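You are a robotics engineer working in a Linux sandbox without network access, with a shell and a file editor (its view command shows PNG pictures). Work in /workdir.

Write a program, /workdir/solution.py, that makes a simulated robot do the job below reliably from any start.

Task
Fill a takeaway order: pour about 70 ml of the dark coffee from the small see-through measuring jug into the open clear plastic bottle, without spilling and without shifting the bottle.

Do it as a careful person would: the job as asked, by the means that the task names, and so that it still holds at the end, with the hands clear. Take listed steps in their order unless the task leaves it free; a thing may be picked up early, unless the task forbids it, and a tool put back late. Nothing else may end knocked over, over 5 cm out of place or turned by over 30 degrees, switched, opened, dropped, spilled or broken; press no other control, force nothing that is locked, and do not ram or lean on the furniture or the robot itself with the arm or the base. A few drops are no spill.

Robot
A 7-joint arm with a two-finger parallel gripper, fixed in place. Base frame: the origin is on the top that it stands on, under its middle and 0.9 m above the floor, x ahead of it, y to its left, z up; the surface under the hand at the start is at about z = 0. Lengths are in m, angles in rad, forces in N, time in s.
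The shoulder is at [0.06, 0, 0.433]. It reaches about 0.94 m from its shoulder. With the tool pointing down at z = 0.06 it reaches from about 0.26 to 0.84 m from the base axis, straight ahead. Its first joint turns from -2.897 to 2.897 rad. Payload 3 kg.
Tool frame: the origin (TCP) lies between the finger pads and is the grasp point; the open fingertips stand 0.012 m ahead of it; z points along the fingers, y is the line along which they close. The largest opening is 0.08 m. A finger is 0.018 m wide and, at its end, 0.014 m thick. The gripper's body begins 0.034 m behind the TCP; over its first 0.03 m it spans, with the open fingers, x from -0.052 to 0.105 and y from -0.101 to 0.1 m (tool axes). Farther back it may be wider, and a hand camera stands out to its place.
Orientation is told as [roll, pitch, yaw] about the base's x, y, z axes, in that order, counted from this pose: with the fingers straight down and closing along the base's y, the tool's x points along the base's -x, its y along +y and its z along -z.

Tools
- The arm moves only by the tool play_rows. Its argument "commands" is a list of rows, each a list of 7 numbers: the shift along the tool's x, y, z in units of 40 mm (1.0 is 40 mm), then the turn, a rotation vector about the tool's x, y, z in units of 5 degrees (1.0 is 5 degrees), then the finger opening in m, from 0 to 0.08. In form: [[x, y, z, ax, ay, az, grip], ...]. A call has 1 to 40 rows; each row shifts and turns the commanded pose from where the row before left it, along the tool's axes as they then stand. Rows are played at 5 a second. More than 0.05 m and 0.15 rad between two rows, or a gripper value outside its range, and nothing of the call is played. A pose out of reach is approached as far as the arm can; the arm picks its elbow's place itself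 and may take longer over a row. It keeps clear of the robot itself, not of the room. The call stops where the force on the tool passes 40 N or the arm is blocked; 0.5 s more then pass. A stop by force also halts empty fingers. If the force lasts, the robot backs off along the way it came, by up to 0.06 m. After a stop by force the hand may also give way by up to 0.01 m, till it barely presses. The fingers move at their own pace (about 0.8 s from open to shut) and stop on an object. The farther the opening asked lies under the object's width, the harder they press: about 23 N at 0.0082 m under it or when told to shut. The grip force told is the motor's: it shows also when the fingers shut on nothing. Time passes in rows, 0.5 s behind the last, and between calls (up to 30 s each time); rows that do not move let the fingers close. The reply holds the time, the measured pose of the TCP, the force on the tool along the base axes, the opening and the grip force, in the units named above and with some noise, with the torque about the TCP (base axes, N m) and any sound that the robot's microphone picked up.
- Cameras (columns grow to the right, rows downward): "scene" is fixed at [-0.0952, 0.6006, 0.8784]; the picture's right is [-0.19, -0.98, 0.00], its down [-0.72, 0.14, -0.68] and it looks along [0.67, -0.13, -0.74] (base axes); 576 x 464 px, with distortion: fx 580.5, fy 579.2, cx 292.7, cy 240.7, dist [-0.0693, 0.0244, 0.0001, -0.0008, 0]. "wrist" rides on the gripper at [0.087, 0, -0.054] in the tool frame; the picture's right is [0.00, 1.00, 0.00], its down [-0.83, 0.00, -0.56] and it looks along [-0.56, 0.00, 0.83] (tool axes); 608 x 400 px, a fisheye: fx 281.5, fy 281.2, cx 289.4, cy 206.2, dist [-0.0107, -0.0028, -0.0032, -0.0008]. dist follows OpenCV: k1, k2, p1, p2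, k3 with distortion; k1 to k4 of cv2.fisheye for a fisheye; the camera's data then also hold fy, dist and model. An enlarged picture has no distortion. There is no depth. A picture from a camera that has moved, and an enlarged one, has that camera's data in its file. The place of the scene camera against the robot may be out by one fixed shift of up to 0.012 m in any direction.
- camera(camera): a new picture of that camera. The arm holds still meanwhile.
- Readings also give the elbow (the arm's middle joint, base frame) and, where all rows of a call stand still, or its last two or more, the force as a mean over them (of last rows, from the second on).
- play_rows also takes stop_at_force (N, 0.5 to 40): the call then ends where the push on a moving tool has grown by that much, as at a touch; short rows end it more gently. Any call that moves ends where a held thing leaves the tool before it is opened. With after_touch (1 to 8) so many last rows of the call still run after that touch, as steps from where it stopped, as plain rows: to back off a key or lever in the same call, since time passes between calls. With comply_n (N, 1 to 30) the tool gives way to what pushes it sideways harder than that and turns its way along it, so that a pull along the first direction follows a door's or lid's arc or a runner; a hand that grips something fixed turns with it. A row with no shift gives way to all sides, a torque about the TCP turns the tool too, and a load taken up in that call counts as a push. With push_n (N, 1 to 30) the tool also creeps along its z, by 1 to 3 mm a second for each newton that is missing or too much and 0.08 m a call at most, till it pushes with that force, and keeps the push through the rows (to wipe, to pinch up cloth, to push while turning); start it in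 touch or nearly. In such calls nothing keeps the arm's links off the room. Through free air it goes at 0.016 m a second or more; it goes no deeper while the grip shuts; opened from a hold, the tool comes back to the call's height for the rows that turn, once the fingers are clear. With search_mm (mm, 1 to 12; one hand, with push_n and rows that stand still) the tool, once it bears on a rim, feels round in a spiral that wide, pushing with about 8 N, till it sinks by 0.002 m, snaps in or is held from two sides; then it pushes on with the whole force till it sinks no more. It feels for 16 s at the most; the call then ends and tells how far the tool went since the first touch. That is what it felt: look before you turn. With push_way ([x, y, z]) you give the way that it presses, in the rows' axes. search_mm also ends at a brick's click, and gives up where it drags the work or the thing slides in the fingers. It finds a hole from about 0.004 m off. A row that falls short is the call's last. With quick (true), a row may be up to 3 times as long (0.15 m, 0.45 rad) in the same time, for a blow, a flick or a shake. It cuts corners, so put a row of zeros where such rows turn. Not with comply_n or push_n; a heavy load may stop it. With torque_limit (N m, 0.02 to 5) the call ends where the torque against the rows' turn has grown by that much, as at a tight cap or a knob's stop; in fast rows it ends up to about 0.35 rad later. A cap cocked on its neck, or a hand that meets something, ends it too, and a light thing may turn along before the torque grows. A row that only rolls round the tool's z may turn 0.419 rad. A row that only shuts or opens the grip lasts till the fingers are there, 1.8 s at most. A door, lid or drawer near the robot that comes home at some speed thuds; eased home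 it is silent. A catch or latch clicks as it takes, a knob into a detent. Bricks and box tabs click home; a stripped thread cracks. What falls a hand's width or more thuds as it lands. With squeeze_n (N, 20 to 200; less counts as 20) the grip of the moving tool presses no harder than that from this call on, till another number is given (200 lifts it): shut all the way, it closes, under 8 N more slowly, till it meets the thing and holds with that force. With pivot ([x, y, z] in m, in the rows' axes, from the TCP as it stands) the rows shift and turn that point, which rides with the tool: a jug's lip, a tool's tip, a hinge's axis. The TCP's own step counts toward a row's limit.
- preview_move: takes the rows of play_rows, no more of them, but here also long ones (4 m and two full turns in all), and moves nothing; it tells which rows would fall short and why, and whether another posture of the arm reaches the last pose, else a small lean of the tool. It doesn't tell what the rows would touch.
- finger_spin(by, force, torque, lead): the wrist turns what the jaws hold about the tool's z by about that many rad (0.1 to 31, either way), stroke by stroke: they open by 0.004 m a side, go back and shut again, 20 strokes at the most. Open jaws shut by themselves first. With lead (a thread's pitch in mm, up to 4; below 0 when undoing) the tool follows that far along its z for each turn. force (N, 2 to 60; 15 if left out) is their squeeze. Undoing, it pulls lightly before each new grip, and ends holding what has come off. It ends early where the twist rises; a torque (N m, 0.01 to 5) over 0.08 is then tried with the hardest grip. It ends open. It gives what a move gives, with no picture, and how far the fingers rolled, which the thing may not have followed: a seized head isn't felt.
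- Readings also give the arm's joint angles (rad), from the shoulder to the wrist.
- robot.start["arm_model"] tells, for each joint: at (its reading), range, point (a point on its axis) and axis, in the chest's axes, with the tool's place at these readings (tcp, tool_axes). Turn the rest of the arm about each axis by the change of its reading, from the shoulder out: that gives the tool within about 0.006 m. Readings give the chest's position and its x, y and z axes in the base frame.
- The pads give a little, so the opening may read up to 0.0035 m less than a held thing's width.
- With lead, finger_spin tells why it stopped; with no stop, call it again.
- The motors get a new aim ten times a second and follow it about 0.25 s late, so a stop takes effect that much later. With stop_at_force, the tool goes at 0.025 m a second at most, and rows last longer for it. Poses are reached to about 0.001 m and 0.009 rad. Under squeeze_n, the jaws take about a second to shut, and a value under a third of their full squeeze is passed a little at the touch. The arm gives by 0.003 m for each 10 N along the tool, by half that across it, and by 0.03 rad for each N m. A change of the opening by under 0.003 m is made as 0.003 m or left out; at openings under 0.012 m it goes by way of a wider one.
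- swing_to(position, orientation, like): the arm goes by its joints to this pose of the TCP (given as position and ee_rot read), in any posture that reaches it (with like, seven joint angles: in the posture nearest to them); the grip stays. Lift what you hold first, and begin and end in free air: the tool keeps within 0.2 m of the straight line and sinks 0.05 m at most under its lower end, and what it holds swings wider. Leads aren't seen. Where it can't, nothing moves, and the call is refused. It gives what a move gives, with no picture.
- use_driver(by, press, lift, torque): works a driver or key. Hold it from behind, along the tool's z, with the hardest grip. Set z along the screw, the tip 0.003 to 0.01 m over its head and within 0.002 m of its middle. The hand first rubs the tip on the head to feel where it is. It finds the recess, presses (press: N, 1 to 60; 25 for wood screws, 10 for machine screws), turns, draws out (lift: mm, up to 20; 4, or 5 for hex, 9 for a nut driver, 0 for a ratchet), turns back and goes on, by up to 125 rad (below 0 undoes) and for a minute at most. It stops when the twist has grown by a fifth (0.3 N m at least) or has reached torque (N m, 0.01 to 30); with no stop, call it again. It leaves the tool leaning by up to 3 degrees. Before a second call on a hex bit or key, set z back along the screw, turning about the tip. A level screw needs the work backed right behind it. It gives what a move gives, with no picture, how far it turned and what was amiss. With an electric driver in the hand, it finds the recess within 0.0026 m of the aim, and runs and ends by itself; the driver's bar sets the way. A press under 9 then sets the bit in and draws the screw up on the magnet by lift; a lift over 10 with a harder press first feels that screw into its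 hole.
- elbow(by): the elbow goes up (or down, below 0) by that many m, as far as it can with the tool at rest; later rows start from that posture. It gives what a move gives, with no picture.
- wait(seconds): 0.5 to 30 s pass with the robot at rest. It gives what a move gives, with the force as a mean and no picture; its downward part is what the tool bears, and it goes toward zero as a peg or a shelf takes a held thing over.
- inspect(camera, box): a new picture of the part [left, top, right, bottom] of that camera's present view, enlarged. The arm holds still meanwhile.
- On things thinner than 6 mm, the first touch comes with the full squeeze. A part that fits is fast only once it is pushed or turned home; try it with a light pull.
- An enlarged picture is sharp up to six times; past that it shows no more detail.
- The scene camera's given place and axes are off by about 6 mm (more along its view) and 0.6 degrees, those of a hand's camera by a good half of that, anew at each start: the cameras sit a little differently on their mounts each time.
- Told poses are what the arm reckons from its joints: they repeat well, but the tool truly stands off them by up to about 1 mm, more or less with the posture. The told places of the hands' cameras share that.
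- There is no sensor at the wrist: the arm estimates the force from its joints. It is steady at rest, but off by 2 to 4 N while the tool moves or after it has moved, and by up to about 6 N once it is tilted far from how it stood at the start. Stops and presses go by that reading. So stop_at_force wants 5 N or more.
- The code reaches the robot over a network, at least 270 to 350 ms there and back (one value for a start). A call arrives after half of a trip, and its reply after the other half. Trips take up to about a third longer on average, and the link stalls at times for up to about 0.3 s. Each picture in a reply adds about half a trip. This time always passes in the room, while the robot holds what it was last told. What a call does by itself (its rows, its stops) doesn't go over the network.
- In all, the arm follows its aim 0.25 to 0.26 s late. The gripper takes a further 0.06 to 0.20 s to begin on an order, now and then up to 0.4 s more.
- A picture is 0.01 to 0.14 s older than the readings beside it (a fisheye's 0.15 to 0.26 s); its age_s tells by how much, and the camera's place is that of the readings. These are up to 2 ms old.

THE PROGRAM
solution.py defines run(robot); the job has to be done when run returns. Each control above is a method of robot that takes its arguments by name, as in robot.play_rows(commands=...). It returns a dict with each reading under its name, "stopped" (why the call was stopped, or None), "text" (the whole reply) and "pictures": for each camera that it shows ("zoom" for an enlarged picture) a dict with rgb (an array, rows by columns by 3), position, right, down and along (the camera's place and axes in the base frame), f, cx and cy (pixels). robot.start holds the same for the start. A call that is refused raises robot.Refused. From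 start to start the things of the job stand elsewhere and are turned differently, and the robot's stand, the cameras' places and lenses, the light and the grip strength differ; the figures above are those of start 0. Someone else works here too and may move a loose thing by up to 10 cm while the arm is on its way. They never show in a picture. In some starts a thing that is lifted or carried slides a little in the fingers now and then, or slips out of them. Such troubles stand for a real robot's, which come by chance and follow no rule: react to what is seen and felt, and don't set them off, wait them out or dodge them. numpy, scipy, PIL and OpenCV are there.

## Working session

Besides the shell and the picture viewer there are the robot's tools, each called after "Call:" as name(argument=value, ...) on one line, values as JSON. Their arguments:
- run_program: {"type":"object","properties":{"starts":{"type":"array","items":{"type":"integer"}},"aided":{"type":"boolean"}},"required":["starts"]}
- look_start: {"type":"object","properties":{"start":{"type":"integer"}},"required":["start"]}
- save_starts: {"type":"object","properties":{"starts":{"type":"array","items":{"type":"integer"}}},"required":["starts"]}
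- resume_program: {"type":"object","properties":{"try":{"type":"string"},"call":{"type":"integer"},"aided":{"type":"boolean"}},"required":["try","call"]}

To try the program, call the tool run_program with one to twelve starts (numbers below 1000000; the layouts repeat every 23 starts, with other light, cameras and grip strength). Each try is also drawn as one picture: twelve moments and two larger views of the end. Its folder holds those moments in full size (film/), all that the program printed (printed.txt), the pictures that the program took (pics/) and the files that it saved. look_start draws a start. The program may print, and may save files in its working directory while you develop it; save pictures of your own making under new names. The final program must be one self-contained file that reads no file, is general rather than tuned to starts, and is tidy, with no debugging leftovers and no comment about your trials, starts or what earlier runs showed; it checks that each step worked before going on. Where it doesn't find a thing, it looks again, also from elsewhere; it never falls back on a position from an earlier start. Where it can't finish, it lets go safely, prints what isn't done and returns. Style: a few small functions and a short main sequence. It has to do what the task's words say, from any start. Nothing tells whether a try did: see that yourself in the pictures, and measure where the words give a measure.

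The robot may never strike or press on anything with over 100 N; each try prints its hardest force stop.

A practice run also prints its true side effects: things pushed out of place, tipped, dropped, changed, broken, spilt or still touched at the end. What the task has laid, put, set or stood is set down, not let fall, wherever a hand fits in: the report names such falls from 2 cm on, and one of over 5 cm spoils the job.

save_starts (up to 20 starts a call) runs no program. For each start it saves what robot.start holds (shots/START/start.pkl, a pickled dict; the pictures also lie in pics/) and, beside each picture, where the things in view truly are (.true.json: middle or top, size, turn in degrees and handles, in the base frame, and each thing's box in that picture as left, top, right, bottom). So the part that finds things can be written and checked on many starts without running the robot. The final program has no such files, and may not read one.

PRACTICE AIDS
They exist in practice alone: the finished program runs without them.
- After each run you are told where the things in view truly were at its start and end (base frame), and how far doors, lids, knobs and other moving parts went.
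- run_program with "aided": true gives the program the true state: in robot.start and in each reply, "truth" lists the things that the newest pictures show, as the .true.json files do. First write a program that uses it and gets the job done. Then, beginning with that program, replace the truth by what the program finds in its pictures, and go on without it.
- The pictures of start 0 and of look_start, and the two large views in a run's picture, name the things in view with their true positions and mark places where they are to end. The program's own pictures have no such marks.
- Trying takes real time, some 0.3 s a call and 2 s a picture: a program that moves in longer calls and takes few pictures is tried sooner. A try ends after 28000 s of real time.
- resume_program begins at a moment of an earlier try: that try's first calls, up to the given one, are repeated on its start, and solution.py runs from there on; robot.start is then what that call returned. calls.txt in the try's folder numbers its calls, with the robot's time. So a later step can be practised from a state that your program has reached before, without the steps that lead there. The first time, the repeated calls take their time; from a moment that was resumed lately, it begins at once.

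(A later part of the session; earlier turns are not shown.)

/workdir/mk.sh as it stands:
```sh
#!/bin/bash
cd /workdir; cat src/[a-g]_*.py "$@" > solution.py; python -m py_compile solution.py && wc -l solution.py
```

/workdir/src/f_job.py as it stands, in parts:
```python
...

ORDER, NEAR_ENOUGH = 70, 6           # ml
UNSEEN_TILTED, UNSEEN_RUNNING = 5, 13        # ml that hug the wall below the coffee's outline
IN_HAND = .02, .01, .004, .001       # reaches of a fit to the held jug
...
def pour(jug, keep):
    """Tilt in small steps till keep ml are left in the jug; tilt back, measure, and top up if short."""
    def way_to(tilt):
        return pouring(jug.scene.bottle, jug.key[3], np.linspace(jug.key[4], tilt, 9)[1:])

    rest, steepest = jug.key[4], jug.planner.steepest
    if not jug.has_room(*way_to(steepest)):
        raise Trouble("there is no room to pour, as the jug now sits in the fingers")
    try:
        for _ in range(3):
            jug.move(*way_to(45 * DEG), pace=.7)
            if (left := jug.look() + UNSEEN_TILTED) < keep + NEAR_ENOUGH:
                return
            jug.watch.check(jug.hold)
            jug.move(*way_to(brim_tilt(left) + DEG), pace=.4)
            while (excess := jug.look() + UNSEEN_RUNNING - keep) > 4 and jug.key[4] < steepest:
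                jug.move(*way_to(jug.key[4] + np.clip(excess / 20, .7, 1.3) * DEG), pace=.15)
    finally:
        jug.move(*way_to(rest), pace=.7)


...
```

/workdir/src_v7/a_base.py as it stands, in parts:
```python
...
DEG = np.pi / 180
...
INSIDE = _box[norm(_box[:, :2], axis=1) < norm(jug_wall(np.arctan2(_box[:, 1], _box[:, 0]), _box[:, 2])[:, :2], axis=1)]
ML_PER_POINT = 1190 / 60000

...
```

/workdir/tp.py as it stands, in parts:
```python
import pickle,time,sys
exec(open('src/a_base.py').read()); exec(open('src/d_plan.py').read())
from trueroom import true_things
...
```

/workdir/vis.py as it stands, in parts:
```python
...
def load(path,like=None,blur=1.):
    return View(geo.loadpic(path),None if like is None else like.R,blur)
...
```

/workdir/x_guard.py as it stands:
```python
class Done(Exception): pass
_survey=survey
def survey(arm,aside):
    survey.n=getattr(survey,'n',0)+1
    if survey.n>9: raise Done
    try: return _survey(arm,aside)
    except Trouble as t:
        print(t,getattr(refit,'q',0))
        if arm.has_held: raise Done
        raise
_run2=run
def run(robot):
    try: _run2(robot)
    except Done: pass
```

View /workdir/viz/a.png

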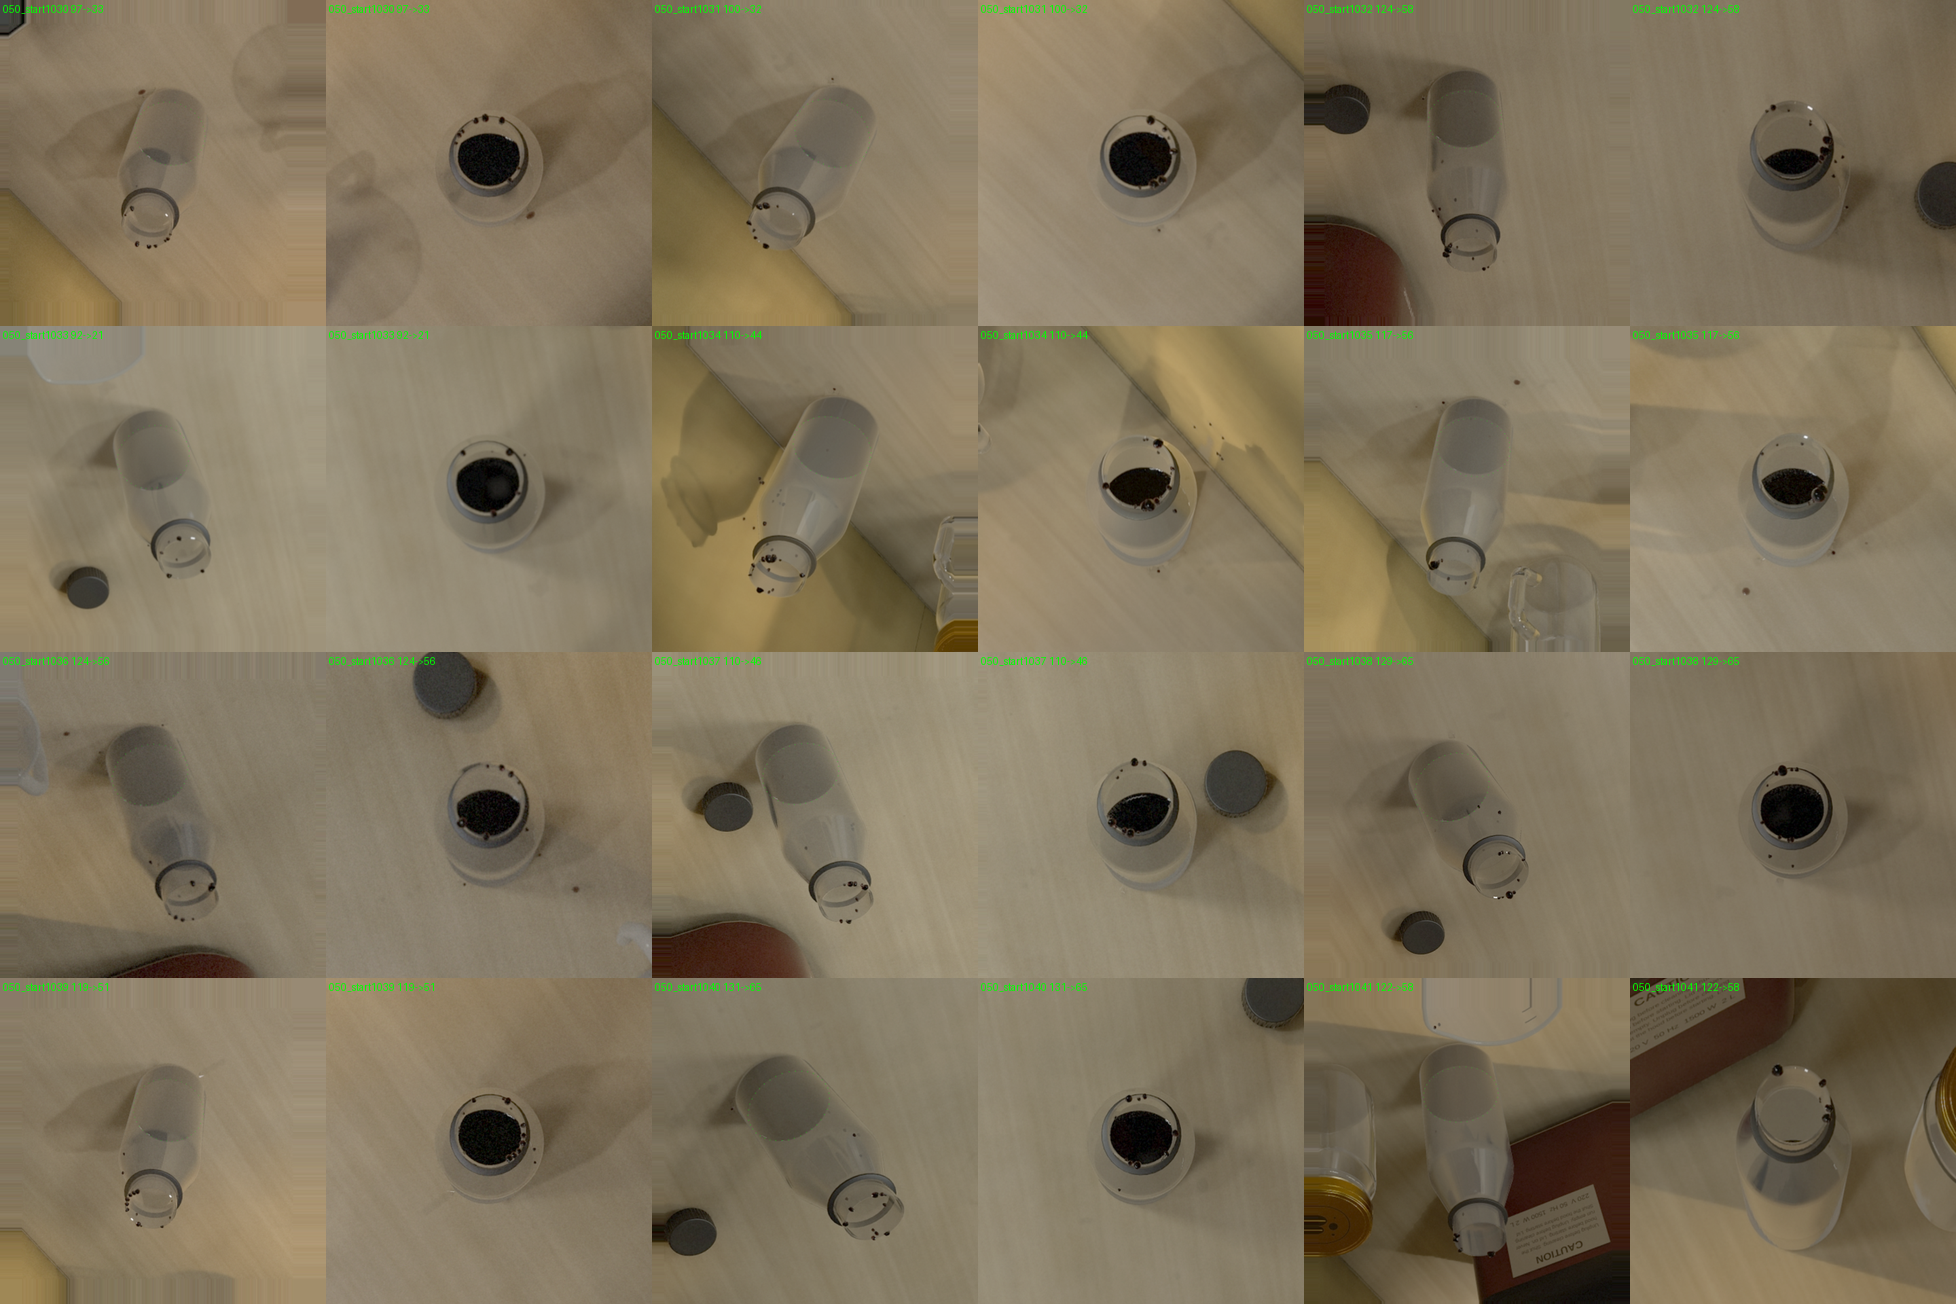

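```bash
cd /workdir; cat > t_cal.py <<'E'
from lib import *
rows=[]
for d in sorted(glob.glob('runs/0[234]*')):
    try: L=pickle.load(open(d+'/log.pkl','rb'))
    except Exception: continue
    cur=None; ml=None
    for e in L:
        if e[0]=='fit' and len(e[1])==8:
            ml=e[4]
            if cur and len(cur['h'])>3:
                H=np.array(cur['h']); i=np.flatnonzero(H[:,0]>50)
                if len(i)>3 and i[0]>0 and i[-1]+1<len(H) and (np.diff(i)==1).all() and abs(H[i[-1]+1,0]-45)<1:
                    rows.append([cur['ml'],ml,cur['lean'],cur['side'],cur['ml']-H[i[0]-1,1],cur['ml']-H[i[0],1],cur['ml']-H[i[1],1],ml-H[i[-1],1],ml-H[i[-1]+1,1],H[i[-2],1]-H[i[-1],1]]); print(d[5:],np.round(rows[-1],1))
            cur=None
        if e[0]=='plan': cur=dict(ml=ml,lean=-e[1]['grip'][4]/DEG,side=abs(e[1]['grip'][3]/DEG),h=[]) if e[1]['goal'] is None else None
        if e[0]=='held' and cur is not None: cur['h'].append((e[1][4]/DEG,e[3]))
R=np.array(rows); np.save('cal.npy',R); print(len(R))
for name,t in (('end',7),('after45',8)):
    print(name,R[:,t].mean(),R[:,t].std())
    for cols in ([2],[4],[5],[6],[1],[4,5],[2,5],[1,5],[1,4],[1,4,5]):
        A=np.c_[np.ones(len(R)),R[:,cols]]; c=np.linalg.lstsq(A,R[:,t],rcond=None)[0]; print(cols,c,(A@c-R[:,t]).std().round(2))
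E
OMP_NUM_THREADS=1 python t_cal.py
```

```text
023_start73 [124.9  59.4  45.    0.    5.1  12.6  13.1  11.8   4.    5.2]
025_start210 [110.3  42.   13.3   0.    4.2  16.8  13.4  10.9   5.7   6.8]
027_start233 [93.9 28.2 36.1  0.   2.9 14.4 14.2 11.3  5.2  3.6]
032_start217 [115.8  46.7  35.3   0.   10.5  18.8  21.1  14.5   9.3   5.9]
032_start226 [116.4  46.6  35.   20.1   2.   15.7  18.2  12.6   4.3   3.7]
035_start221 [90.  15.  35.  45.   1.4 10.4 10.8  4.4  6.   3.8]
035_start227 [107.7  43.7  38.1  20.1   6.1  15.6  16.1  16.6   9.3   5.5]
036_start214 [121.6  56.7  67.1   0.    2.9  19.5  22.   14.8   5.5   6.2]
036_start220 [127.1  52.2  23.3   0.    0.   12.6  12.1   9.8   4.8   6.5]
036_start225 [91.6 24.9 47.4  0.   2.7 13.5 14.4 13.2  6.3  1.6]
036_start230 [129.1 100.5  62.6   0.    6.5  21.2  26.7  81.1  93.7  73.1]
036_start230 [100.5  98.5  61.4   0.    5.8  22.1  22.1  71.4  80.9  26.7]
037_start230 [129.7  61.4  62.6   0.    8.3  27.5  25.3  13.9   4.9  13.4]
038_start231 [127.2  55.1  54.3   0.   17.6  29.1  28.9  14.5   9.1  12. ]
038_start232 [96.7 30.6 48.1  0.   4.  17.7 19.9 15.2  8.1  4.6]
038_start235 [117.4  45.4  25.7   0.    7.3  16.5  18.6  12.9   9.5   5.6]
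039_start238 [127.1  53.6  22.4   0.    1.3  16.   15.7  12.9   4.1   7.2]
039_start239 [114.5  45.9  36.    0.    3.1  18.   20.3  13.8   3.8   4.8]
039_start241 [94.4 20.6  6.8  0.   2.1 14.9 14.8 11.2  3.9  4.3]
039_start242 [115.1  46.5  25.8   0.    2.2  17.5  16.9  13.5   5.    4.5]
039_start245 [86.7 28.9 37.9  0.   4.5 17.6 20.2 13.1  3.8  4.4]
039_start251 [119.   51.5  34.6   0.   -0.7  16.1  15.1  14.7   8.6   5. ]
041_start1014 [102.1  33.8  49.3   0.    3.7  16.9  17.1  12.7   7.3   5.3]
042_start1014 [102.9  34.   49.1   0.    9.7  17.5  21.9  13.8   6.6   6.1]
044_start10 [112.   47.5  39.4   0.    3.8  22.2  19.8  17.8   5.3   5.1]
044_start1010 [103.5  34.1  44.6  21.4   2.2  15.8  17.4  12.3   5.    3.3]
044_start1012 [117.3  52.2  43.8  21.7   5.6  21.7  23.4  18.    7.4   4.2]
044_start1016 [105.1  34.   41.4   0.    6.3  15.6  25.2  14.8   6.6   2.2]
044_start20 [106.7  34.8  71.6   0.    2.3  18.7  25.   15.    4.8   4.5]
045_start1013 [116.1  41.    5.8   0.    3.   10.1  15.6  11.3   4.8   6.3]
045_start1016 [101.8  24.8  30.2   0.    2.5  12.3  11.6  10.3   2.1   6.6]
045_start20 [107.7  37.6  50.2  20.8   6.   23.8  23.6  16.    7.    5.7]
045_start231 [125.6  49.7   5.9   0.    3.1   6.9  11.2   6.1   4.7   4.7]
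045_start239 [114.2  46.8  29.7   0.    3.   16.9  17.5  14.9   3.5   3.4]
045_start245 [100.7  32.6   6.7   0.    0.3  14.6  18.3  12.7   4.8   2.1]
35
end 16.688899999999997 14.952156951646366
[2] [2.753 0.369] 13.55
[4] [13.14  0.82] 14.69
[5] [-4.05   1.216] 13.92
[6] [-9.036  1.39 ] 13.49
[1] [-13.446   0.678] 9.06
[4, 5] [-5.142 -0.29   1.353] 13.9
[2, 5] [-3.093  0.28   0.54 ] 13.42
[1, 5] [-14.696   0.666   0.102] 9.05
[1, 4] [-13.211   0.684  -0.116] 9.05
[1, 4, 5] [-15.782   0.666  -0.289   0.239] 9.01
after45 10.444233333333335 19.065383440967327
[2] [-5.033  0.41 ] 17.72
[4] [6.023 1.022] 18.74
[5] [-9.72   1.182] 18.31
[6] [-16.087   1.434] 17.87
[1] [-26.934   0.84 ] 12.07
[4, 5] [-9.399  0.085  1.142] 18.31
[2, 5] [-8.499  0.357  0.32 ] 17.69
[1, 5] [-23.618   0.87   -0.271] 12.02
[1, 4] [-26.652   0.848  -0.139] 12.06
[1, 4, 5] [-23.289   0.87    0.087  -0.313] 12.02
```

```bash
cd /workdir; python - <<'E'
import numpy as np
np.set_printoptions(precision=2,suppress=True)
R=np.load('cal.npy'); R=R[R[:,7]<30]
for name,t in (('end',7),('after45',8)):
    print(name,R[:,t].mean().round(2),R[:,t].std().round(2))
    for cols in ([2],[4],[5],[6],[1],[4,5],[2,5],[1,5],[1,4]):
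        A=np.c_[np.ones(len(R)),R[:,cols]]; c=np.linalg.lstsq(A,R[:,t],rcond=None)[0]; print(cols,c,(A@c-R[:,t]).std().round(2))
print('last step',R[:,9].mean(),R[:,9].std(), 'poured',(R[:,0]-R[:,1]).std())
E
```

```text
end 13.08 2.77
[2] [10.15  0.08] 2.42
[4] [12.02  0.25] 2.63
[5] [5.89 0.43] 2.0
[6] [5.35 0.43] 1.99
[1] [9.78 0.08] 2.61
[4, 5] [ 5.33 -0.14  0.5 ] 1.96
[2, 5] [5.9  0.02 0.39] 1.98
[1, 5] [5.39 0.02 0.41] 1.99
[1, 4] [9.59 0.06 0.19] 2.52
after45 5.79 1.89
[2] [4.75 0.03] 1.83
[4] [4.58 0.29] 1.61
[5] [3.43 0.14] 1.79
[6] [3.17 0.14] 1.78
[1] [4.95 0.02] 1.88
[4, 5] [4.51 0.28 0.01] 1.61
[2, 5] [3.44 0.01 0.12] 1.78
[1, 5] [ 3.44 -0.    0.14] 1.79
[1, 4] [ 4.67 -0.    0.29] 1.61
last step 5.274464646464646 2.313588052068919 poured 4.0523424169079085
```

```bash
cd /workdir; cat x_miss.py; cat runs/041_start1014/printed.txt runs/042_start1014/printed.txt
```

```text
_pour=pour
def pour(jug,keep):
    jug.scene.bottle=jug.scene.bottle-MISS*outward(jug.key[3])
    _pour(jug,keep)
MISS=.0125
t40 pour  [  0. -49.] s13 m24 ml 102
Poured about 68 ml; the jug is back in its place.
t38 pour  [  0. -49.] s12 m24 ml 103
Poured about 69 ml; the jug is back in its place.
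```

```bash
cd /workdir; python - <<'E'
def sub(path,a,b):
    s=open(path).read(); assert s.count(a)==1,(path,a,s.count(a)); open(path,'w').write(s.replace(a,b))
sub('src/f_job.py','- keep) > 4 and','- keep) > 3 and')
sub('src/f_job.py','UNSEEN_TILTED, UNSEEN_RUNNING = 5, 13 ','UNSEEN_TILTED, UNSEEN_RUNNING = 6, 13 ')
sub('src/f_job.py','ORDER, NEAR_ENOUGH = 70, 6 ','ORDER, NEAR_ENOUGH = 70, 5 ')
E
sed 's/MISS=.0125/MISS=.07/' x_miss.py > x_miss2.py; ./mk.sh x_log.py x_guard.py x_miss2.py
```

```text
1097 solution.py
```

Call:
run_program(starts=[1039,1021,1036], aided=true)

```text
start 1039: the program ran to its end; ended at 576 s after 320 calls; force stops 0; side effects: spilled 75 ml or g; something was spilt; picture: runs/051_start1039/film.png
truly, at the start (base frame, m): measuring jug middle [0.189, 0.581, 0.061], turned 133.0 degrees; takeaway bottle middle [0.443, 0.538, 0.084], turned 73.0 degrees; pastry brush middle [0.587, 0.243, 0.319], turned 12.0 degrees; steel dish middle [0.552, 0.202, 0.3], turned -90.0 degrees; butter lump middle [0.547, 0.179, 0.31], turned -90.0 degrees; waffle iron lid middle [0.361, 0.182, 0.227], turned to -0.0 degrees (shut 0.0, open 86.0); waffle iron middle [0.392, 0.182, 0.14], turned -90.0 degrees; waffle heat dial middle [0.182, 0.281, 0.064], turned to 0.0 degrees (shut 0.0, open 210.0)
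truly, at the end (base frame, m): measuring jug middle [0.188, 0.579, 0.061], turned 134.0 degrees; takeaway bottle middle [0.443, 0.538, 0.084], turned 73.0 degrees; waffle iron lid middle [0.361, 0.182, 0.227], turned to -0.0 degrees (shut 0.0, open 86.0)
truly, parts that move: waffle iron lid turns from 0 (shut) to 86 (open) degrees: -0 at the start, -0 to -0 on the way, -0 at the end; waffle heat dial turns from 0 (shut) to 210 (open) degrees: 0 at the start, 0 to 0 on the way, 0 at the end; blender speed dial turns from 0 (shut) to 120 (open) degrees: 0 at the start, 0 to 0 on the way, 0 at the end
t44 pour  [  0. -38.] s20 m35 ml 118
Looking again, since the jug has slipped in the fingers.
t147 pour  [  0. -40.] s21 m35 ml 119
Looking again, since the jug has slipped in the fingers.
t234 pour  [  0. -40.] s21 m35 ml 119
t389 move  [  0. -26.] s17 m25 ml 46
Looking again, since the jug has slipped in the fingers.
t474 move  [  0. -25.] s14 m18 ml 46
Poured about 71 ml; the jug is back in its place.

start 1021: the program ran to its end; ended at 254 s after 140 calls; force stops 0; side effects: spilled 74 ml or g; something was spilt; picture: runs/051_start1021/film.png
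truly, at the start (base frame, m): measuring jug middle [0.222, 0.597, 0.061], turned -18.0 degrees; takeaway bottle middle [0.417, 0.635, 0.084], turned -136.0 degrees
truly, at the end (base frame, m): measuring jug middle [0.222, 0.596, 0.061], turned -19.0 degrees; takeaway bottle middle [0.417, 0.635, 0.084], turned -136.0 degrees
truly, parts that move: waffle iron lid turns from 0 (shut) to 86 (open) degrees: -0 at the start, -0 to -0 on the way, -0 at the end; blender hood turns from 0 (shut) to 98 (open) degrees: -0 at the start, -0 to -0 on the way, -0 at the end; waffle heat dial turns from 0 (shut) to 210 (open) degrees: 0 at the start, 0 to 0 on the way, 0 at the end; blender speed dial turns from 0 (shut) to 120 (open) degrees: 0 at the start, 0 to 0 on the way, 0 at the end; frothing disc turns from 0 (shut) to 360 (open) degrees: 0 at the start, 0 to 0 on the way, 0 at the end; pulse key slides from 0 (shut) to 2 (open) mm: -0 at the start, -0 to -0 on the way, -0 at the end
t43 pour  [  0. -21.] s13 m26 ml 92
Poured about 70 ml; the jug is back in its place.

start 1036: the program ran to its end; ended at 221 s after 114 calls; force stops 0; side effects: spilled 70 ml or g; something was spilt; picture: runs/051_start1036/film.png
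truly, at the start (base frame, m): measuring jug middle [0.366, 0.607, 0.061], turned 106.0 degrees; takeaway bottle middle [0.288, 0.738, 0.084], turned -118.0 degrees; waffle iron lid middle [0.361, 0.232, 0.227], turned to -0.0 degrees (shut 0.0, open 86.0); waffle heat dial middle [0.182, 0.331, 0.064], turned to 0.0 degrees (shut 0.0, open 210.0)
truly, at the end (base frame, m): measuring jug middle [0.364, 0.608, 0.061], turned 107.0 degrees; takeaway bottle middle [0.288, 0.738, 0.084], turned -118.0 degrees; waffle iron lid middle [0.361, 0.232, 0.227], turned to -0.0 degrees (shut 0.0, open 86.0); pastry brush middle [0.587, 0.293, 0.319], turned 12.0 degrees; butter lump middle [0.547, 0.229, 0.31], turned -90.0 degrees; steel dish middle [0.552, 0.252, 0.3], turned -90.0 degrees
truly, parts that move: waffle iron lid turns from 0 (shut) to 86 (open) degrees: -0 at the start, -0 to -0 on the way, -0 at the end; waffle heat dial turns from 0 (shut) to 210 (open) degrees: 0 at the start, 0 to 0 on the way, 0 at the end; blender hood turns from 0 (shut) to 98 (open) degrees: -0 at the start, -0 to -0 on the way, -0 at the end; blender speed dial turns from 0 (shut) to 120 (open) degrees: 0 at the start, 0 to 0 on the way, 0 at the end; frothing disc turns from 0 (shut) to 360 (open) degrees: 0 at the start, 0 to 0 on the way, 0 at the end; pulse key slides from 0 (shut) to 2 (open) mm: -0 at the start, -0 to -0 on the way, -0 at the end; drive coupling turns from 0 (shut) to 360 (open) degrees: 0 at the start, 0 to 0 on the way, 0 at the end
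t36 pour  [ 0. -6.] s9 m25 ml 125
Poured about 68 ml; the jug is back in its place.
```

```bash
cd /workdir; ./mk.sh
```

```text
1027 solution.py
```

```bash
cd /workdir; python - <<'E'
def sub(path,a,b):
    s=open(path).read(); assert s.count(a)==1,(path,a,s.count(a)); open(path,'w').write(s.replace(a,b))
sub('src/a_base.py','ML_PER_POINT = 1190 / 60000','ML_PER_POINT = .0207                 # the volume that each point inside the jug stands for')
sub('src/f_job.py','UNSEEN_TILTED, UNSEEN_RUNNING = 6, 13        #','UNSEEN_TILTED, UNSEEN_RUNNING = 6, 13.5      #')
E
./mk.sh; grep -n "UNSEEN\|NEAR_ENOUGH\|ML_PER" solution.py; awk '{printf "%s:%s:%s ", $1,$2,$4} END {print ""}' runs/050_start1038/calls.txt | cut -c1-200 >/dev/null; grep -n -i "left\|stop" runs/050_start1038/calls.txt | head
```

```text
1027 solution.py
110:ML_PER_POINT = .0207                 # the volume that each point inside the jug stands for
197:        return ML_PER_POINT * np.sum(INSIDE @ self.jug[2, :3] < self.level)
202:        return replace(self, jug=jug, level=heights[min(int(self.ml / ML_PER_POINT), len(INSIDE) - 1)])
488:    return np.interp(ml, ML_PER_POINT * ((INSIDE - LIP) @ ups.T < 0).sum(0), tilts)
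808:ORDER, NEAR_ENOUGH = 70, 5           # ml
809:UNSEEN_TILTED, UNSEEN_RUNNING = 6, 13.5      # ml that hug the wall below the coffee's outline
954:            if (left := jug.look() + UNSEEN_TILTED) < keep + NEAR_ENOUGH:
958:            while (excess := jug.look() + UNSEEN_RUNNING - keep) > 3 and jug.key[4] < steepest:
1015:            poured = scene.ml - keep < NEAR_ENOUGH + 3
```

View /workdir/runs/050_start1038/film.png

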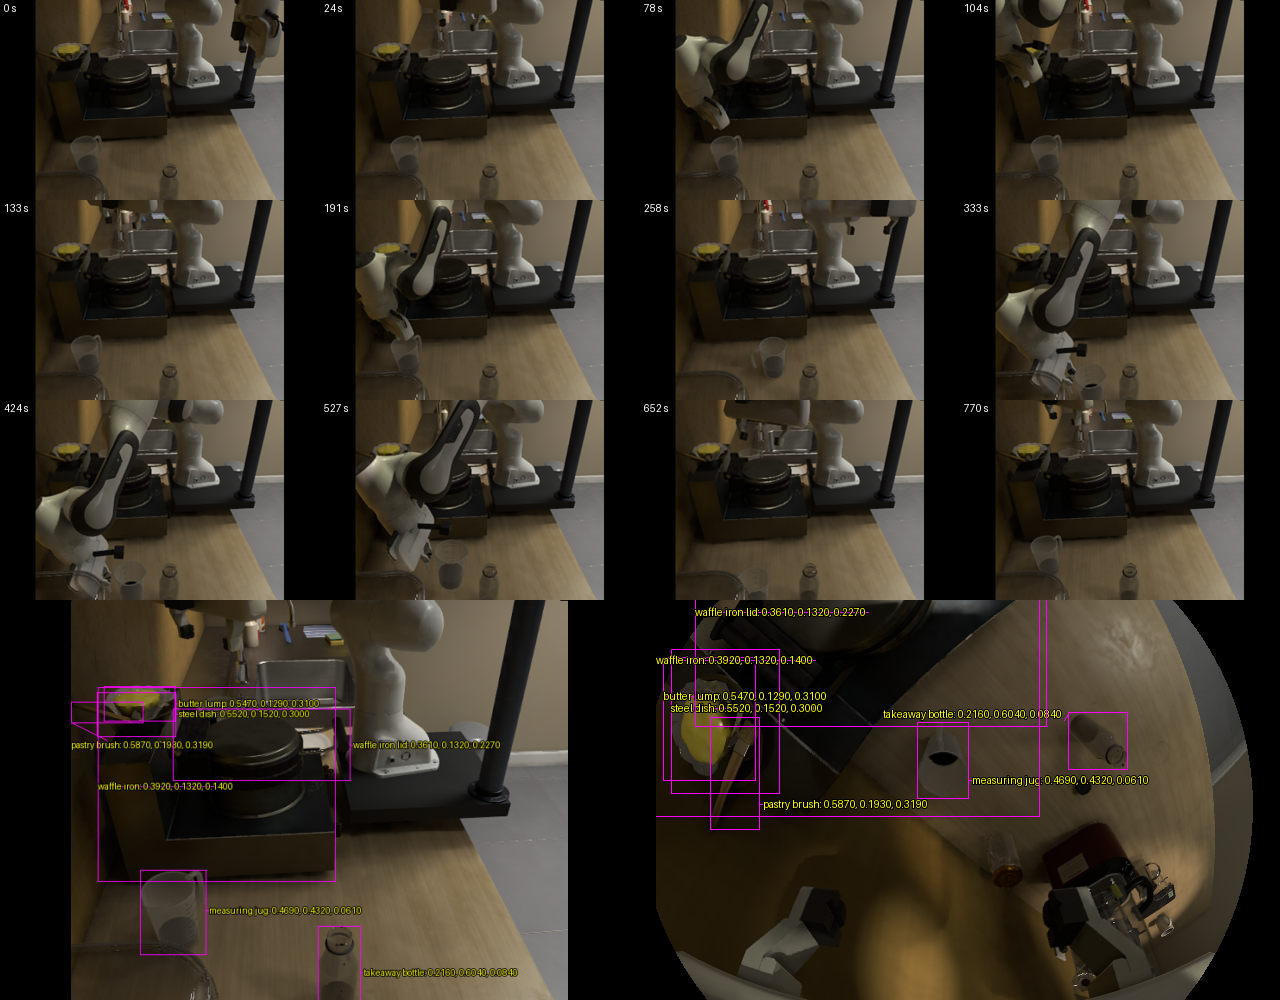

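```bash
cd /workdir; awk 'length>120' solution.py; cp solution.py final_v8.py; rm -rf src_v8; cp -r src src_v8; grep -n "open(\|pickle\|truth\|print(" solution.py
```

```text
1017:                print(f"Poured about {ORDER + keep - scene.ml:.0f} ml; the jug is back in its place.")
1026:            print(f"Looking again, since {trouble}.")
1027:    print(f"Not done: {undone}.")
```

Call:
run_program(starts=[2001,2002,2003,2004,2005,2006,2007,2008,2009,2010,2011,2012])

```text
start 2001: the program ran to its end; ended at 210 s after 118 calls; force stops 0; side effects: none; picture: runs/052_start2001/film.png
truly, at the start (base frame, m): measuring jug middle [0.397, 0.777, 0.061], turned 177.0 degrees; takeaway bottle middle [0.515, 0.65, 0.084], turned -141.0 degrees
truly, at the end (base frame, m): measuring jug middle [0.397, 0.776, 0.061], turned 179.0 degrees; takeaway bottle middle [0.515, 0.65, 0.084], turned -141.0 degrees; waffle iron lid middle [0.361, 0.232, 0.227], turned to -0.0 degrees (shut 0.0, open 86.0); pastry brush middle [0.587, 0.293, 0.319], turned 12.0 degrees; butter lump middle [0.547, 0.229, 0.31], turned -90.0 degrees; steel dish middle [0.552, 0.252, 0.3], turned -90.0 degrees
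truly, parts that move: waffle iron lid turns from 0 (shut) to 86 (open) degrees: -0 at the start, -0 to -0 on the way, -0 at the end; blender hood turns from 0 (shut) to 98 (open) degrees: -0 at the start, -0 to -0 on the way, -0 at the end; blender speed dial turns from 0 (shut) to 120 (open) degrees: 0 at the start, 0 to 0 on the way, 0 at the end; frothing disc turns from 0 (shut) to 360 (open) degrees: 0 at the start, 0 to 0 on the way, 0 at the end; waffle heat dial turns from 0 (shut) to 210 (open) degrees: 0 at the start, 0 to 0 on the way, 0 at the end; drive coupling turns from 0 (shut) to 360 (open) degrees: 0 at the start, 0 to 0 on the way, 0 at the end
Poured about 70 ml; the jug is back in its place.

start 2002: the program ran to its end; ended at 227 s after 120 calls; force stops 0; side effects: none; picture: runs/052_start2002/film.png
truly, at the start (base frame, m): measuring jug middle [0.366, 0.607, 0.061], turned 106.0 degrees; takeaway bottle middle [0.288, 0.738, 0.084], turned -118.0 degrees
truly, at the end (base frame, m): measuring jug middle [0.366, 0.608, 0.061], turned 107.0 degrees; takeaway bottle middle [0.288, 0.738, 0.084], turned -118.0 degrees; waffle iron lid middle [0.361, 0.232, 0.227], turned to -0.0 degrees (shut 0.0, open 86.0); pastry brush middle [0.587, 0.293, 0.319], turned 12.0 degrees; butter lump middle [0.547, 0.229, 0.31], turned -90.0 degrees; steel dish middle [0.552, 0.252, 0.3], turned -90.0 degrees
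truly, parts that move: waffle iron lid turns from 0 (shut) to 86 (open) degrees: -0 at the start, -0 to -0 on the way, -0 at the end; blender speed dial turns from 0 (shut) to 120 (open) degrees: 0 at the start, 0 to 0 on the way, 0 at the end; frothing disc turns from 0 (shut) to 360 (open) degrees: 0 at the start, 0 to 0 on the way, 0 at the end; blender hood turns from 0 (shut) to 98 (open) degrees: -0 at the start, -0 to -0 on the way, -0 at the end; waffle heat dial turns from 0 (shut) to 210 (open) degrees: 0 at the start, 0 to 0 on the way, 0 at the end; pulse key slides from 0 (shut) to 2 (open) mm: -0 at the start, -0 to -0 on the way, -0 at the end
Poured about 67 ml; the jug is back in its place.

start 2003: the program ran to its end; ended at 207 s after 120 calls; force stops 0; side effects: none; picture: runs/052_start2003/film.png
truly, at the start (base frame, m): measuring jug middle [0.295, 0.52, 0.061], turned 3.0 degrees; takeaway bottle middle [0.226, 0.766, 0.084], turned -88.0 degrees; pastry brush middle [0.587, 0.243, 0.319], turned 12.0 degrees; steel dish middle [0.552, 0.202, 0.3], turned -90.0 degrees; butter lump middle [0.547, 0.179, 0.31], turned -90.0 degrees; waffle iron lid middle [0.361, 0.182, 0.227], turned to -0.0 degrees (shut 0.0, open 86.0); waffle iron middle [0.392, 0.182, 0.14], turned -90.0 degrees
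truly, at the end (base frame, m): measuring jug middle [0.295, 0.52, 0.061], turned 5.0 degrees; takeaway bottle middle [0.226, 0.766, 0.084], turned -88.0 degrees; waffle iron lid middle [0.361, 0.182, 0.227], turned to -0.0 degrees (shut 0.0, open 86.0); pastry brush middle [0.587, 0.243, 0.319], turned 12.0 degrees; steel dish middle [0.552, 0.202, 0.3], turned -90.0 degrees; butter lump middle [0.547, 0.179, 0.31], turned -90.0 degrees
truly, parts that move: waffle iron lid turns from 0 (shut) to 86 (open) degrees: -0 at the start, -0 to -0 on the way, -0 at the end; blender hood turns from 0 (shut) to 98 (open) degrees: -0 at the start, -0 to -0 on the way, -0 at the end; waffle heat dial turns from 0 (shut) to 210 (open) degrees: 0 at the start, 0 to 0 on the way, 0 at the end; blender speed dial turns from 0 (shut) to 120 (open) degrees: 0 at the start, 0 to 0 on the way, 0 at the end; drive coupling turns from 0 (shut) to 360 (open) degrees: 0 at the start, 0 to 0 on the way, 0 at the end; frothing disc turns from 0 (shut) to 360 (open) degrees: 0 at the start, 0 to 0 on the way, 0 at the end; pulse key slides from 0 (shut) to 2 (open) mm: -0 at the start, -0 to -0 on the way, -0 at the end
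Poured about 67 ml; the jug is back in its place.

start 2004: the program ran to its end; ended at 489 s after 248 calls; force stops 0; side effects: none; picture: runs/052_start2004/film.png
truly, at the start (base frame, m): measuring jug middle [0.469, 0.433, 0.061], turned -128.0 degrees; takeaway bottle middle [0.216, 0.604, 0.084], turned 180.0 degrees; butter lump middle [0.547, 0.129, 0.31], turned -90.0 degrees; steel dish middle [0.552, 0.152, 0.3], turned -90.0 degrees; pastry brush middle [0.587, 0.193, 0.319], turned 12.0 degrees; waffle iron lid middle [0.361, 0.132, 0.227], turned to -0.0 degrees (shut 0.0, open 86.0); waffle iron middle [0.392, 0.132, 0.14], turned -90.0 degrees
truly, at the end (base frame, m): measuring jug middle [0.469, 0.435, 0.061], turned -129.0 degrees; takeaway bottle middle [0.216, 0.604, 0.084], turned 180.0 degrees; pastry brush middle [0.587, 0.193, 0.319], turned 12.0 degrees; butter lump middle [0.547, 0.129, 0.31], turned -90.0 degrees; steel dish middle [0.552, 0.152, 0.3], turned -90.0 degrees; waffle iron lid middle [0.361, 0.132, 0.227], turned to -0.0 degrees (shut 0.0, open 86.0); waffle iron middle [0.392, 0.132, 0.14], turned -90.0 degrees
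truly, parts that move: waffle iron lid turns from 0 (shut) to 86 (open) degrees: -0 at the start, -0 to -0 on the way, -0 at the end; tap spout turns from 0 (shut) to 60 (open) degrees: 0 at the start, 0 to 0 on the way, 0 at the end; waffle heat dial turns from 0 (shut) to 210 (open) degrees: 0 at the start, 0 to 0 on the way, 0 at the end; blender speed dial turns from 0 (shut) to 120 (open) degrees: 0 at the start, 0 to 0 on the way, 0 at the end; blender hood turns from 0 (shut) to 98 (open) degrees: -0 at the start, -0 to -0 on the way, -0 at the end; frothing disc turns from 0 (shut) to 360 (open) degrees: 0 at the start, 0 to 0 on the way, 0 at the end; drive coupling turns from 0 (shut) to 360 (open) degrees: 0 at the start, 0 to 0 on the way, 0 at the end; pulse key slides from 0 (shut) to 2 (open) mm: -0 at the start, -0 to -0 on the way, -0 at the end
Looking again, since the jug has slipped in the fingers.
Poured about 70 ml; the jug is back in its place.

start 2005: the program ran to its end; ended at 228 s after 127 calls; force stops 0; side effects: none; picture: runs/052_start2005/film.png
truly, at the start (base frame, m): measuring jug middle [0.189, 0.581, 0.061], turned 133.0 degrees; takeaway bottle middle [0.443, 0.538, 0.084], turned 73.0 degrees; waffle iron lid middle [0.361, 0.182, 0.227], turned to -0.0 degrees (shut 0.0, open 86.0); waffle heat dial middle [0.182, 0.281, 0.064], turned to 0.0 degrees (shut 0.0, open 210.0)
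truly, at the end (base frame, m): measuring jug middle [0.189, 0.58, 0.061], turned 132.0 degrees; takeaway bottle middle [0.443, 0.538, 0.084], turned 73.0 degrees; waffle iron lid middle [0.361, 0.182, 0.227], turned to -0.0 degrees (shut 0.0, open 86.0)
truly, parts that move: waffle iron lid turns from 0 (shut) to 86 (open) degrees: -0 at the start, -0 to -0 on the way, -0 at the end; waffle heat dial turns from 0 (shut) to 210 (open) degrees: 0 at the start, 0 to 0 on the way, 0 at the end; blender speed dial turns from 0 (shut) to 120 (open) degrees: 0 at the start, 0 to 0 on the way, 0 at the end; pulse key slides from 0 (shut) to 2 (open) mm: -0 at the start, -0 to -0 on the way, -0 at the end; drive coupling turns from 0 (shut) to 360 (open) degrees: 0 at the start, 0 to 0 on the way, 0 at the end; frothing disc turns from 0 (shut) to 360 (open) degrees: 0 at the start, 0 to 0 on the way, 0 at the end; blender hood turns from 0 (shut) to 98 (open) degrees: -0 at the start, -0 to -0 on the way, -0 at the end
Poured about 65 ml; the jug is back in its place.

start 2006: the program ran to its end; ended at 413 s after 233 calls; force stops 0; side effects: none; picture: runs/052_start2006/film.png
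truly, at the start (base frame, m): measuring jug middle [0.472, 0.464, 0.061], turned 70.0 degrees; takeaway bottle middle [0.186, 0.7, 0.084], turned 22.0 degrees; butter lump middle [0.547, 0.179, 0.31], turned -90.0 degrees; steel dish middle [0.552, 0.202, 0.3], turned -90.0 degrees; pastry brush middle [0.587, 0.243, 0.319], turned 12.0 degrees; waffle iron lid middle [0.361, 0.182, 0.227], turned to -0.0 degrees (shut 0.0, open 86.0); waffle iron middle [0.392, 0.182, 0.14], turned -90.0 degrees; waffle heat dial middle [0.182, 0.281, 0.064], turned to 0.0 degrees (shut 0.0, open 210.0)
truly, at the end (base frame, m): measuring jug middle [0.472, 0.465, 0.061], turned 69.0 degrees; takeaway bottle middle [0.186, 0.7, 0.084], turned 22.0 degrees; pastry brush middle [0.587, 0.243, 0.319], turned 12.0 degrees; butter lump middle [0.547, 0.179, 0.31], turned -90.0 degrees; steel dish middle [0.552, 0.202, 0.3], turned -90.0 degrees; waffle iron lid middle [0.361, 0.182, 0.227], turned to -0.0 degrees (shut 0.0, open 86.0); waffle iron middle [0.392, 0.182, 0.14], turned -90.0 degrees
truly, parts that move: waffle iron lid turns from 0 (shut) to 86 (open) degrees: -0 at the start, -0 to -0 on the way, -0 at the end; waffle heat dial turns from 0 (shut) to 210 (open) degrees: 0 at the start, 0 to 0 on the way, 0 at the end; blender hood turns from 0 (shut) to 98 (open) degrees: -0 at the start, -0 to -0 on the way, -0 at the end; blender speed dial turns from 0 (shut) to 120 (open) degrees: 0 at the start, 0 to 0 on the way, 0 at the end; frothing disc turns from 0 (shut) to 360 (open) degrees: 0 at the start, 0 to 0 on the way, 0 at the end; drive coupling turns from 0 (shut) to 360 (open) degrees: 0 at the start, 0 to 0 on the way, 0 at the end
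Looking again, since the jug has slipped in the fingers.
Poured about 65 ml; the jug is back in its place.

start 2007: the program ran to its end; ended at 444 s after 221 calls; force stops 0; side effects: none; picture: runs/052_start2007/film.png
truly, at the start (base frame, m): measuring jug middle [0.343, 0.626, 0.061], turned -173.0 degrees; takeaway bottle middle [0.446, 0.771, 0.084], turned -170.0 degrees
truly, at the end (base frame, m): measuring jug middle [0.345, 0.626, 0.061], turned -174.0 degrees; takeaway bottle middle [0.446, 0.771, 0.084], turned -170.0 degrees; waffle iron lid middle [0.361, 0.132, 0.227], turned to -0.0 degrees (shut 0.0, open 86.0); pastry brush middle [0.587, 0.193, 0.319], turned 12.0 degrees; steel dish middle [0.552, 0.152, 0.3], turned -90.0 degrees; butter lump middle [0.547, 0.129, 0.31], turned -90.0 degrees
truly, parts that move: waffle iron lid turns from 0 (shut) to 86 (open) degrees: -0 at the start, -0 to -0 on the way, -0 at the end; blender hood turns from 0 (shut) to 98 (open) degrees: -0 at the start, -0 to -0 on the way, -0 at the end; blender speed dial turns from 0 (shut) to 120 (open) degrees: 0 at the start, 0 to 0 on the way, 0 at the end; frothing disc turns from 0 (shut) to 360 (open) degrees: 0 at the start, 0 to 0 on the way, 0 at the end; pulse key slides from 0 (shut) to 2 (open) mm: -0 at the start, -0 to -0 on the way, -0 at the end; drive coupling turns from 0 (shut) to 360 (open) degrees: 0 at the start, 0 to 0 on the way, 0 at the end
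Looking again, since the jug has slipped in the fingers.
Looking again, since the jug has slipped in the fingers.
Poured about 64 ml; the jug is back in its place.

start 2008: the program ran to its end; ended at 479 s after 251 calls; force stops 0; side effects: none; picture: runs/052_start2008/film.png
truly, at the start (base frame, m): measuring jug middle [0.612, 0.212, 0.061], turned 175.0 degrees; takeaway bottle middle [0.728, 0.443, 0.084], turned 143.0 degrees
truly, at the end (base frame, m): measuring jug middle [0.616, 0.216, 0.061], turned 175.0 degrees; takeaway bottle middle [0.728, 0.443, 0.084], turned 143.0 degrees; waffle iron lid middle [0.455, -0.056, 0.227], turned to -0.0 degrees (shut 0.0, open 86.0); pastry brush middle [0.658, -0.172, 0.319], turned -33.0 degrees; butter lump middle [0.584, -0.189, 0.31], turned -135.0 degrees; steel dish middle [0.604, -0.177, 0.3], turned -135.0 degrees
truly, parts that move: waffle iron lid turns from 0 (shut) to 86 (open) degrees: -0 at the start, -0 to -0 on the way, -0 at the end; waffle heat dial turns from 0 (shut) to 210 (open) degrees: 0 at the start, 0 to 0 on the way, 0 at the end; blender speed dial turns from 0 (shut) to 120 (open) degrees: 0 at the start, 0 to 0 on the way, 0 at the end; pulse key slides from 0 (shut) to 2 (open) mm: -0 at the start, -0 to -0 on the way, -0 at the end; blender hood turns from 0 (shut) to 98 (open) degrees: -0 at the start, -0 to -0 on the way, -0 at the end
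Poured about 65 ml; the jug is back in its place.

start 2009: the program ran to its end; ended at 221 s after 115 calls; force stops 0; side effects: none; picture: runs/052_start2009/film.png
truly, at the start (base frame, m): measuring jug middle [0.339, 0.524, 0.061], turned -166.0 degrees; takeaway bottle middle [0.146, 0.63, 0.084], turned -32.0 degrees
truly, at the end (base frame, m): measuring jug middle [0.34, 0.524, 0.061], turned -167.0 degrees; takeaway bottle middle [0.146, 0.63, 0.084], turned -32.0 degrees; waffle iron lid middle [0.361, 0.182, 0.227], turned to -0.0 degrees (shut 0.0, open 86.0); pastry brush middle [0.587, 0.243, 0.319], turned 12.0 degrees; steel dish middle [0.552, 0.202, 0.3], turned -90.0 degrees; butter lump middle [0.547, 0.179, 0.31], turned -90.0 degrees
truly, parts that move: waffle iron lid turns from 0 (shut) to 86 (open) degrees: -0 at the start, -0 to -0 on the way, -0 at the end; waffle heat dial turns from 0 (shut) to 210 (open) degrees: 0 at the start, 0 to 0 on the way, 0 at the end; top counter unit drawer slides from 0 (shut) to 475 (open) mm: 0 at the start, 0 to 0 on the way, 0 at the end
Poured about 67 ml; the jug is back in its place.

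start 2010: the program ran to its end; ended at 313 s after 168 calls; force stops 0; side effects: none; picture: runs/052_start2010/film.png
truly, at the start (base frame, m): measuring jug middle [0.222, 0.597, 0.061], turned -18.0 degrees; takeaway bottle middle [0.417, 0.635, 0.084], turned -136.0 degrees; waffle iron lid middle [0.361, 0.132, 0.227], turned to -0.0 degrees (shut 0.0, open 86.0); pastry brush middle [0.587, 0.193, 0.319], turned 12.0 degrees; steel dish middle [0.552, 0.152, 0.3], turned -90.0 degrees; butter lump middle [0.547, 0.129, 0.31], turned -90.0 degrees; waffle heat dial middle [0.182, 0.231, 0.064], turned to 0.0 degrees (shut 0.0, open 210.0); waffle iron middle [0.392, 0.132, 0.14], turned -90.0 degrees
truly, at the end (base frame, m): measuring jug middle [0.228, 0.592, 0.061], turned -21.0 degrees; takeaway bottle middle [0.417, 0.635, 0.084], turned -136.0 degrees
truly, parts that move: waffle iron lid turns from 0 (shut) to 86 (open) degrees: -0 at the start, -0 to -0 on the way, -0 at the end; waffle heat dial turns from 0 (shut) to 210 (open) degrees: 0 at the start, 0 to 0 on the way, 0 at the end; blender hood turns from 0 (shut) to 98 (open) degrees: -0 at the start, -0 to -0 on the way, -0 at the end; blender speed dial turns from 0 (shut) to 120 (open) degrees: 0 at the start, 0 to 0 on the way, 0 at the end; frothing disc turns from 0 (shut) to 360 (open) degrees: 0 at the start, 0 to 0 on the way, 0 at the end; pulse key slides from 0 (shut) to 2 (open) mm: -0 at the start, -0 to -0 on the way, -0 at the end
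Looking again, since the jug has slipped in the fingers.
Poured about 68 ml; the jug is back in its place.

start 2011: the program ran to its end; ended at 472 s after 241 calls; force stops 0; side effects: none; picture: runs/052_start2011/film.png
truly, at the start (base frame, m): measuring jug middle [0.399, 0.466, 0.061], turned -177.0 degrees; takeaway bottle middle [0.143, 0.691, 0.084], turned 136.0 degrees; waffle heat dial middle [0.182, 0.331, 0.064], turned to 0.0 degrees (shut 0.0, open 210.0)
truly, at the end (base frame, m): measuring jug middle [0.4, 0.466, 0.061], turned -173.0 degrees; takeaway bottle middle [0.143, 0.691, 0.084], turned 136.0 degrees; waffle iron lid middle [0.361, 0.232, 0.227], turned to -0.0 degrees (shut 0.0, open 86.0); pastry brush middle [0.587, 0.293, 0.319], turned 12.0 degrees; butter lump middle [0.547, 0.229, 0.31], turned -90.0 degrees; steel dish middle [0.552, 0.252, 0.3], turned -90.0 degrees; waffle iron middle [0.392, 0.232, 0.14], turned -90.0 degrees
truly, parts that move: waffle heat dial turns from 0 (shut) to 210 (open) degrees: 0 at the start, 0 to 0 on the way, 0 at the end; waffle iron lid turns from 0 (shut) to 86 (open) degrees: -0 at the start, -0 to -0 on the way, -0 at the end; blender speed dial turns from 0 (shut) to 120 (open) degrees: 0 at the start, 0 to 0 on the way, 0 at the end; frothing disc turns from 0 (shut) to 360 (open) degrees: 0 at the start, 0 to 0 on the way, 0 at the end; drive coupling turns from 0 (shut) to 360 (open) degrees: 0 at the start, 0 to 0 on the way, 0 at the end; blender hood turns from 0 (shut) to 98 (open) degrees: -0 at the start, -0 to -0 on the way, -0 at the end; pulse key slides from 0 (shut) to 2 (open) mm: -0 at the start, -0 to -0 on the way, -0 at the end
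Poured about 63 ml; the jug is back in its place.

start 2012: the program ran to its end; ended at 692 s after 392 calls; force stops 0; side effects: none; picture: runs/052_start2012/film.png
truly, at the start (base frame, m): measuring jug middle [0.479, 0.47, 0.061], turned 18.0 degrees; takeaway bottle middle [0.183, 0.649, 0.084], turned 133.0 degrees; waffle iron lid middle [0.361, 0.132, 0.227], turned to -0.0 degrees (shut 0.0, open 86.0); pastry brush middle [0.587, 0.193, 0.319], turned 12.0 degrees
truly, at the end (base frame, m): measuring jug middle [0.478, 0.469, 0.061], turned 18.0 degrees; takeaway bottle middle [0.183, 0.649, 0.084], turned 133.0 degrees; pastry brush middle [0.587, 0.193, 0.319], turned 12.0 degrees; steel dish middle [0.552, 0.152, 0.3], turned -90.0 degrees; butter lump middle [0.547, 0.129, 0.31], turned -90.0 degrees; waffle iron lid middle [0.361, 0.132, 0.227], turned to -0.0 degrees (shut 0.0, open 86.0)
truly, parts that move: waffle iron lid turns from 0 (shut) to 86 (open) degrees: -0 at the start, -0 to -0 on the way, -0 at the end; waffle heat dial turns from 0 (shut) to 210 (open) degrees: 0 at the start, 0 to 0 on the way, 0 at the end; frothing disc turns from 0 (shut) to 360 (open) degrees: 0 at the start, 0 to 0 on the way, 0 at the end; blender hood turns from 0 (shut) to 98 (open) degrees: -0 at the start, -0 to -0 on the way, -0 at the end; blender speed dial turns from 0 (shut) to 120 (open) degrees: 0 at the start, 0 to 0 on the way, 0 at the end; pulse key slides from 0 (shut) to 2 (open) mm: -0 at the start, -0 to -0 on the way, -0 at the end; drive coupling turns from 0 (shut) to 360 (open) degrees: 0 at the start, 0 to 0 on the way, 0 at the end
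Looking again, since the jug has slipped in the fingers.
Looking again, since the jug has slipped in the fingers.
Looking again, since the jug has slipped in the fingers.
Looking again, since a move was stopped: stopped in row 4: the held thing left the tool; the commanded pose is now the measured one.
Poured about 68 ml; the jug is back in its place.
```

```bash
cd /workdir; OMP_NUM_THREADS=1 python v_fin.py runs/052_start*
```

```text
052_start2001 jug 104 -> 34 = 70 ml;  bottle level 29.5 mm = 67 ml (edge 0.096)
052_start2002 jug 108 -> 41 = 67 ml;  bottle level 29.8 mm = 67 ml (edge 0.091)
052_start2003 jug 104 -> 38 = 67 ml;  bottle level 30.0 mm = 68 ml (edge 0.094)
052_start2004 jug 118 -> 48 = 70 ml;  bottle level 29.5 mm = 67 ml (edge 0.089)
052_start2005 jug 121 -> 56 = 65 ml;  bottle level 28.0 mm = 63 ml (edge 0.094)
052_start2006 jug 111 -> 46 = 65 ml;  bottle level 30.0 mm = 68 ml (edge 0.099)
052_start2007 jug 106 -> 42 = 64 ml;  bottle level 28.8 mm = 65 ml (edge 0.088)
052_start2008 jug 110 -> 45 = 65 ml;  bottle level 29.0 mm = 66 ml (edge 0.092)
052_start2009 jug 114 -> 47 = 67 ml;  bottle level 28.8 mm = 65 ml (edge 0.092)
052_start2010 jug 102 -> 34 = 68 ml;  bottle level 30.8 mm = 70 ml (edge 0.097)
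052_start2011 jug 135 -> 72 = 63 ml;  bottle level 28.5 mm = 64 ml (edge 0.098)
052_start2012 jug 108 -> 40 = 68 ml;  bottle level 30.5 mm = 69 ml (edge 0.095)
```

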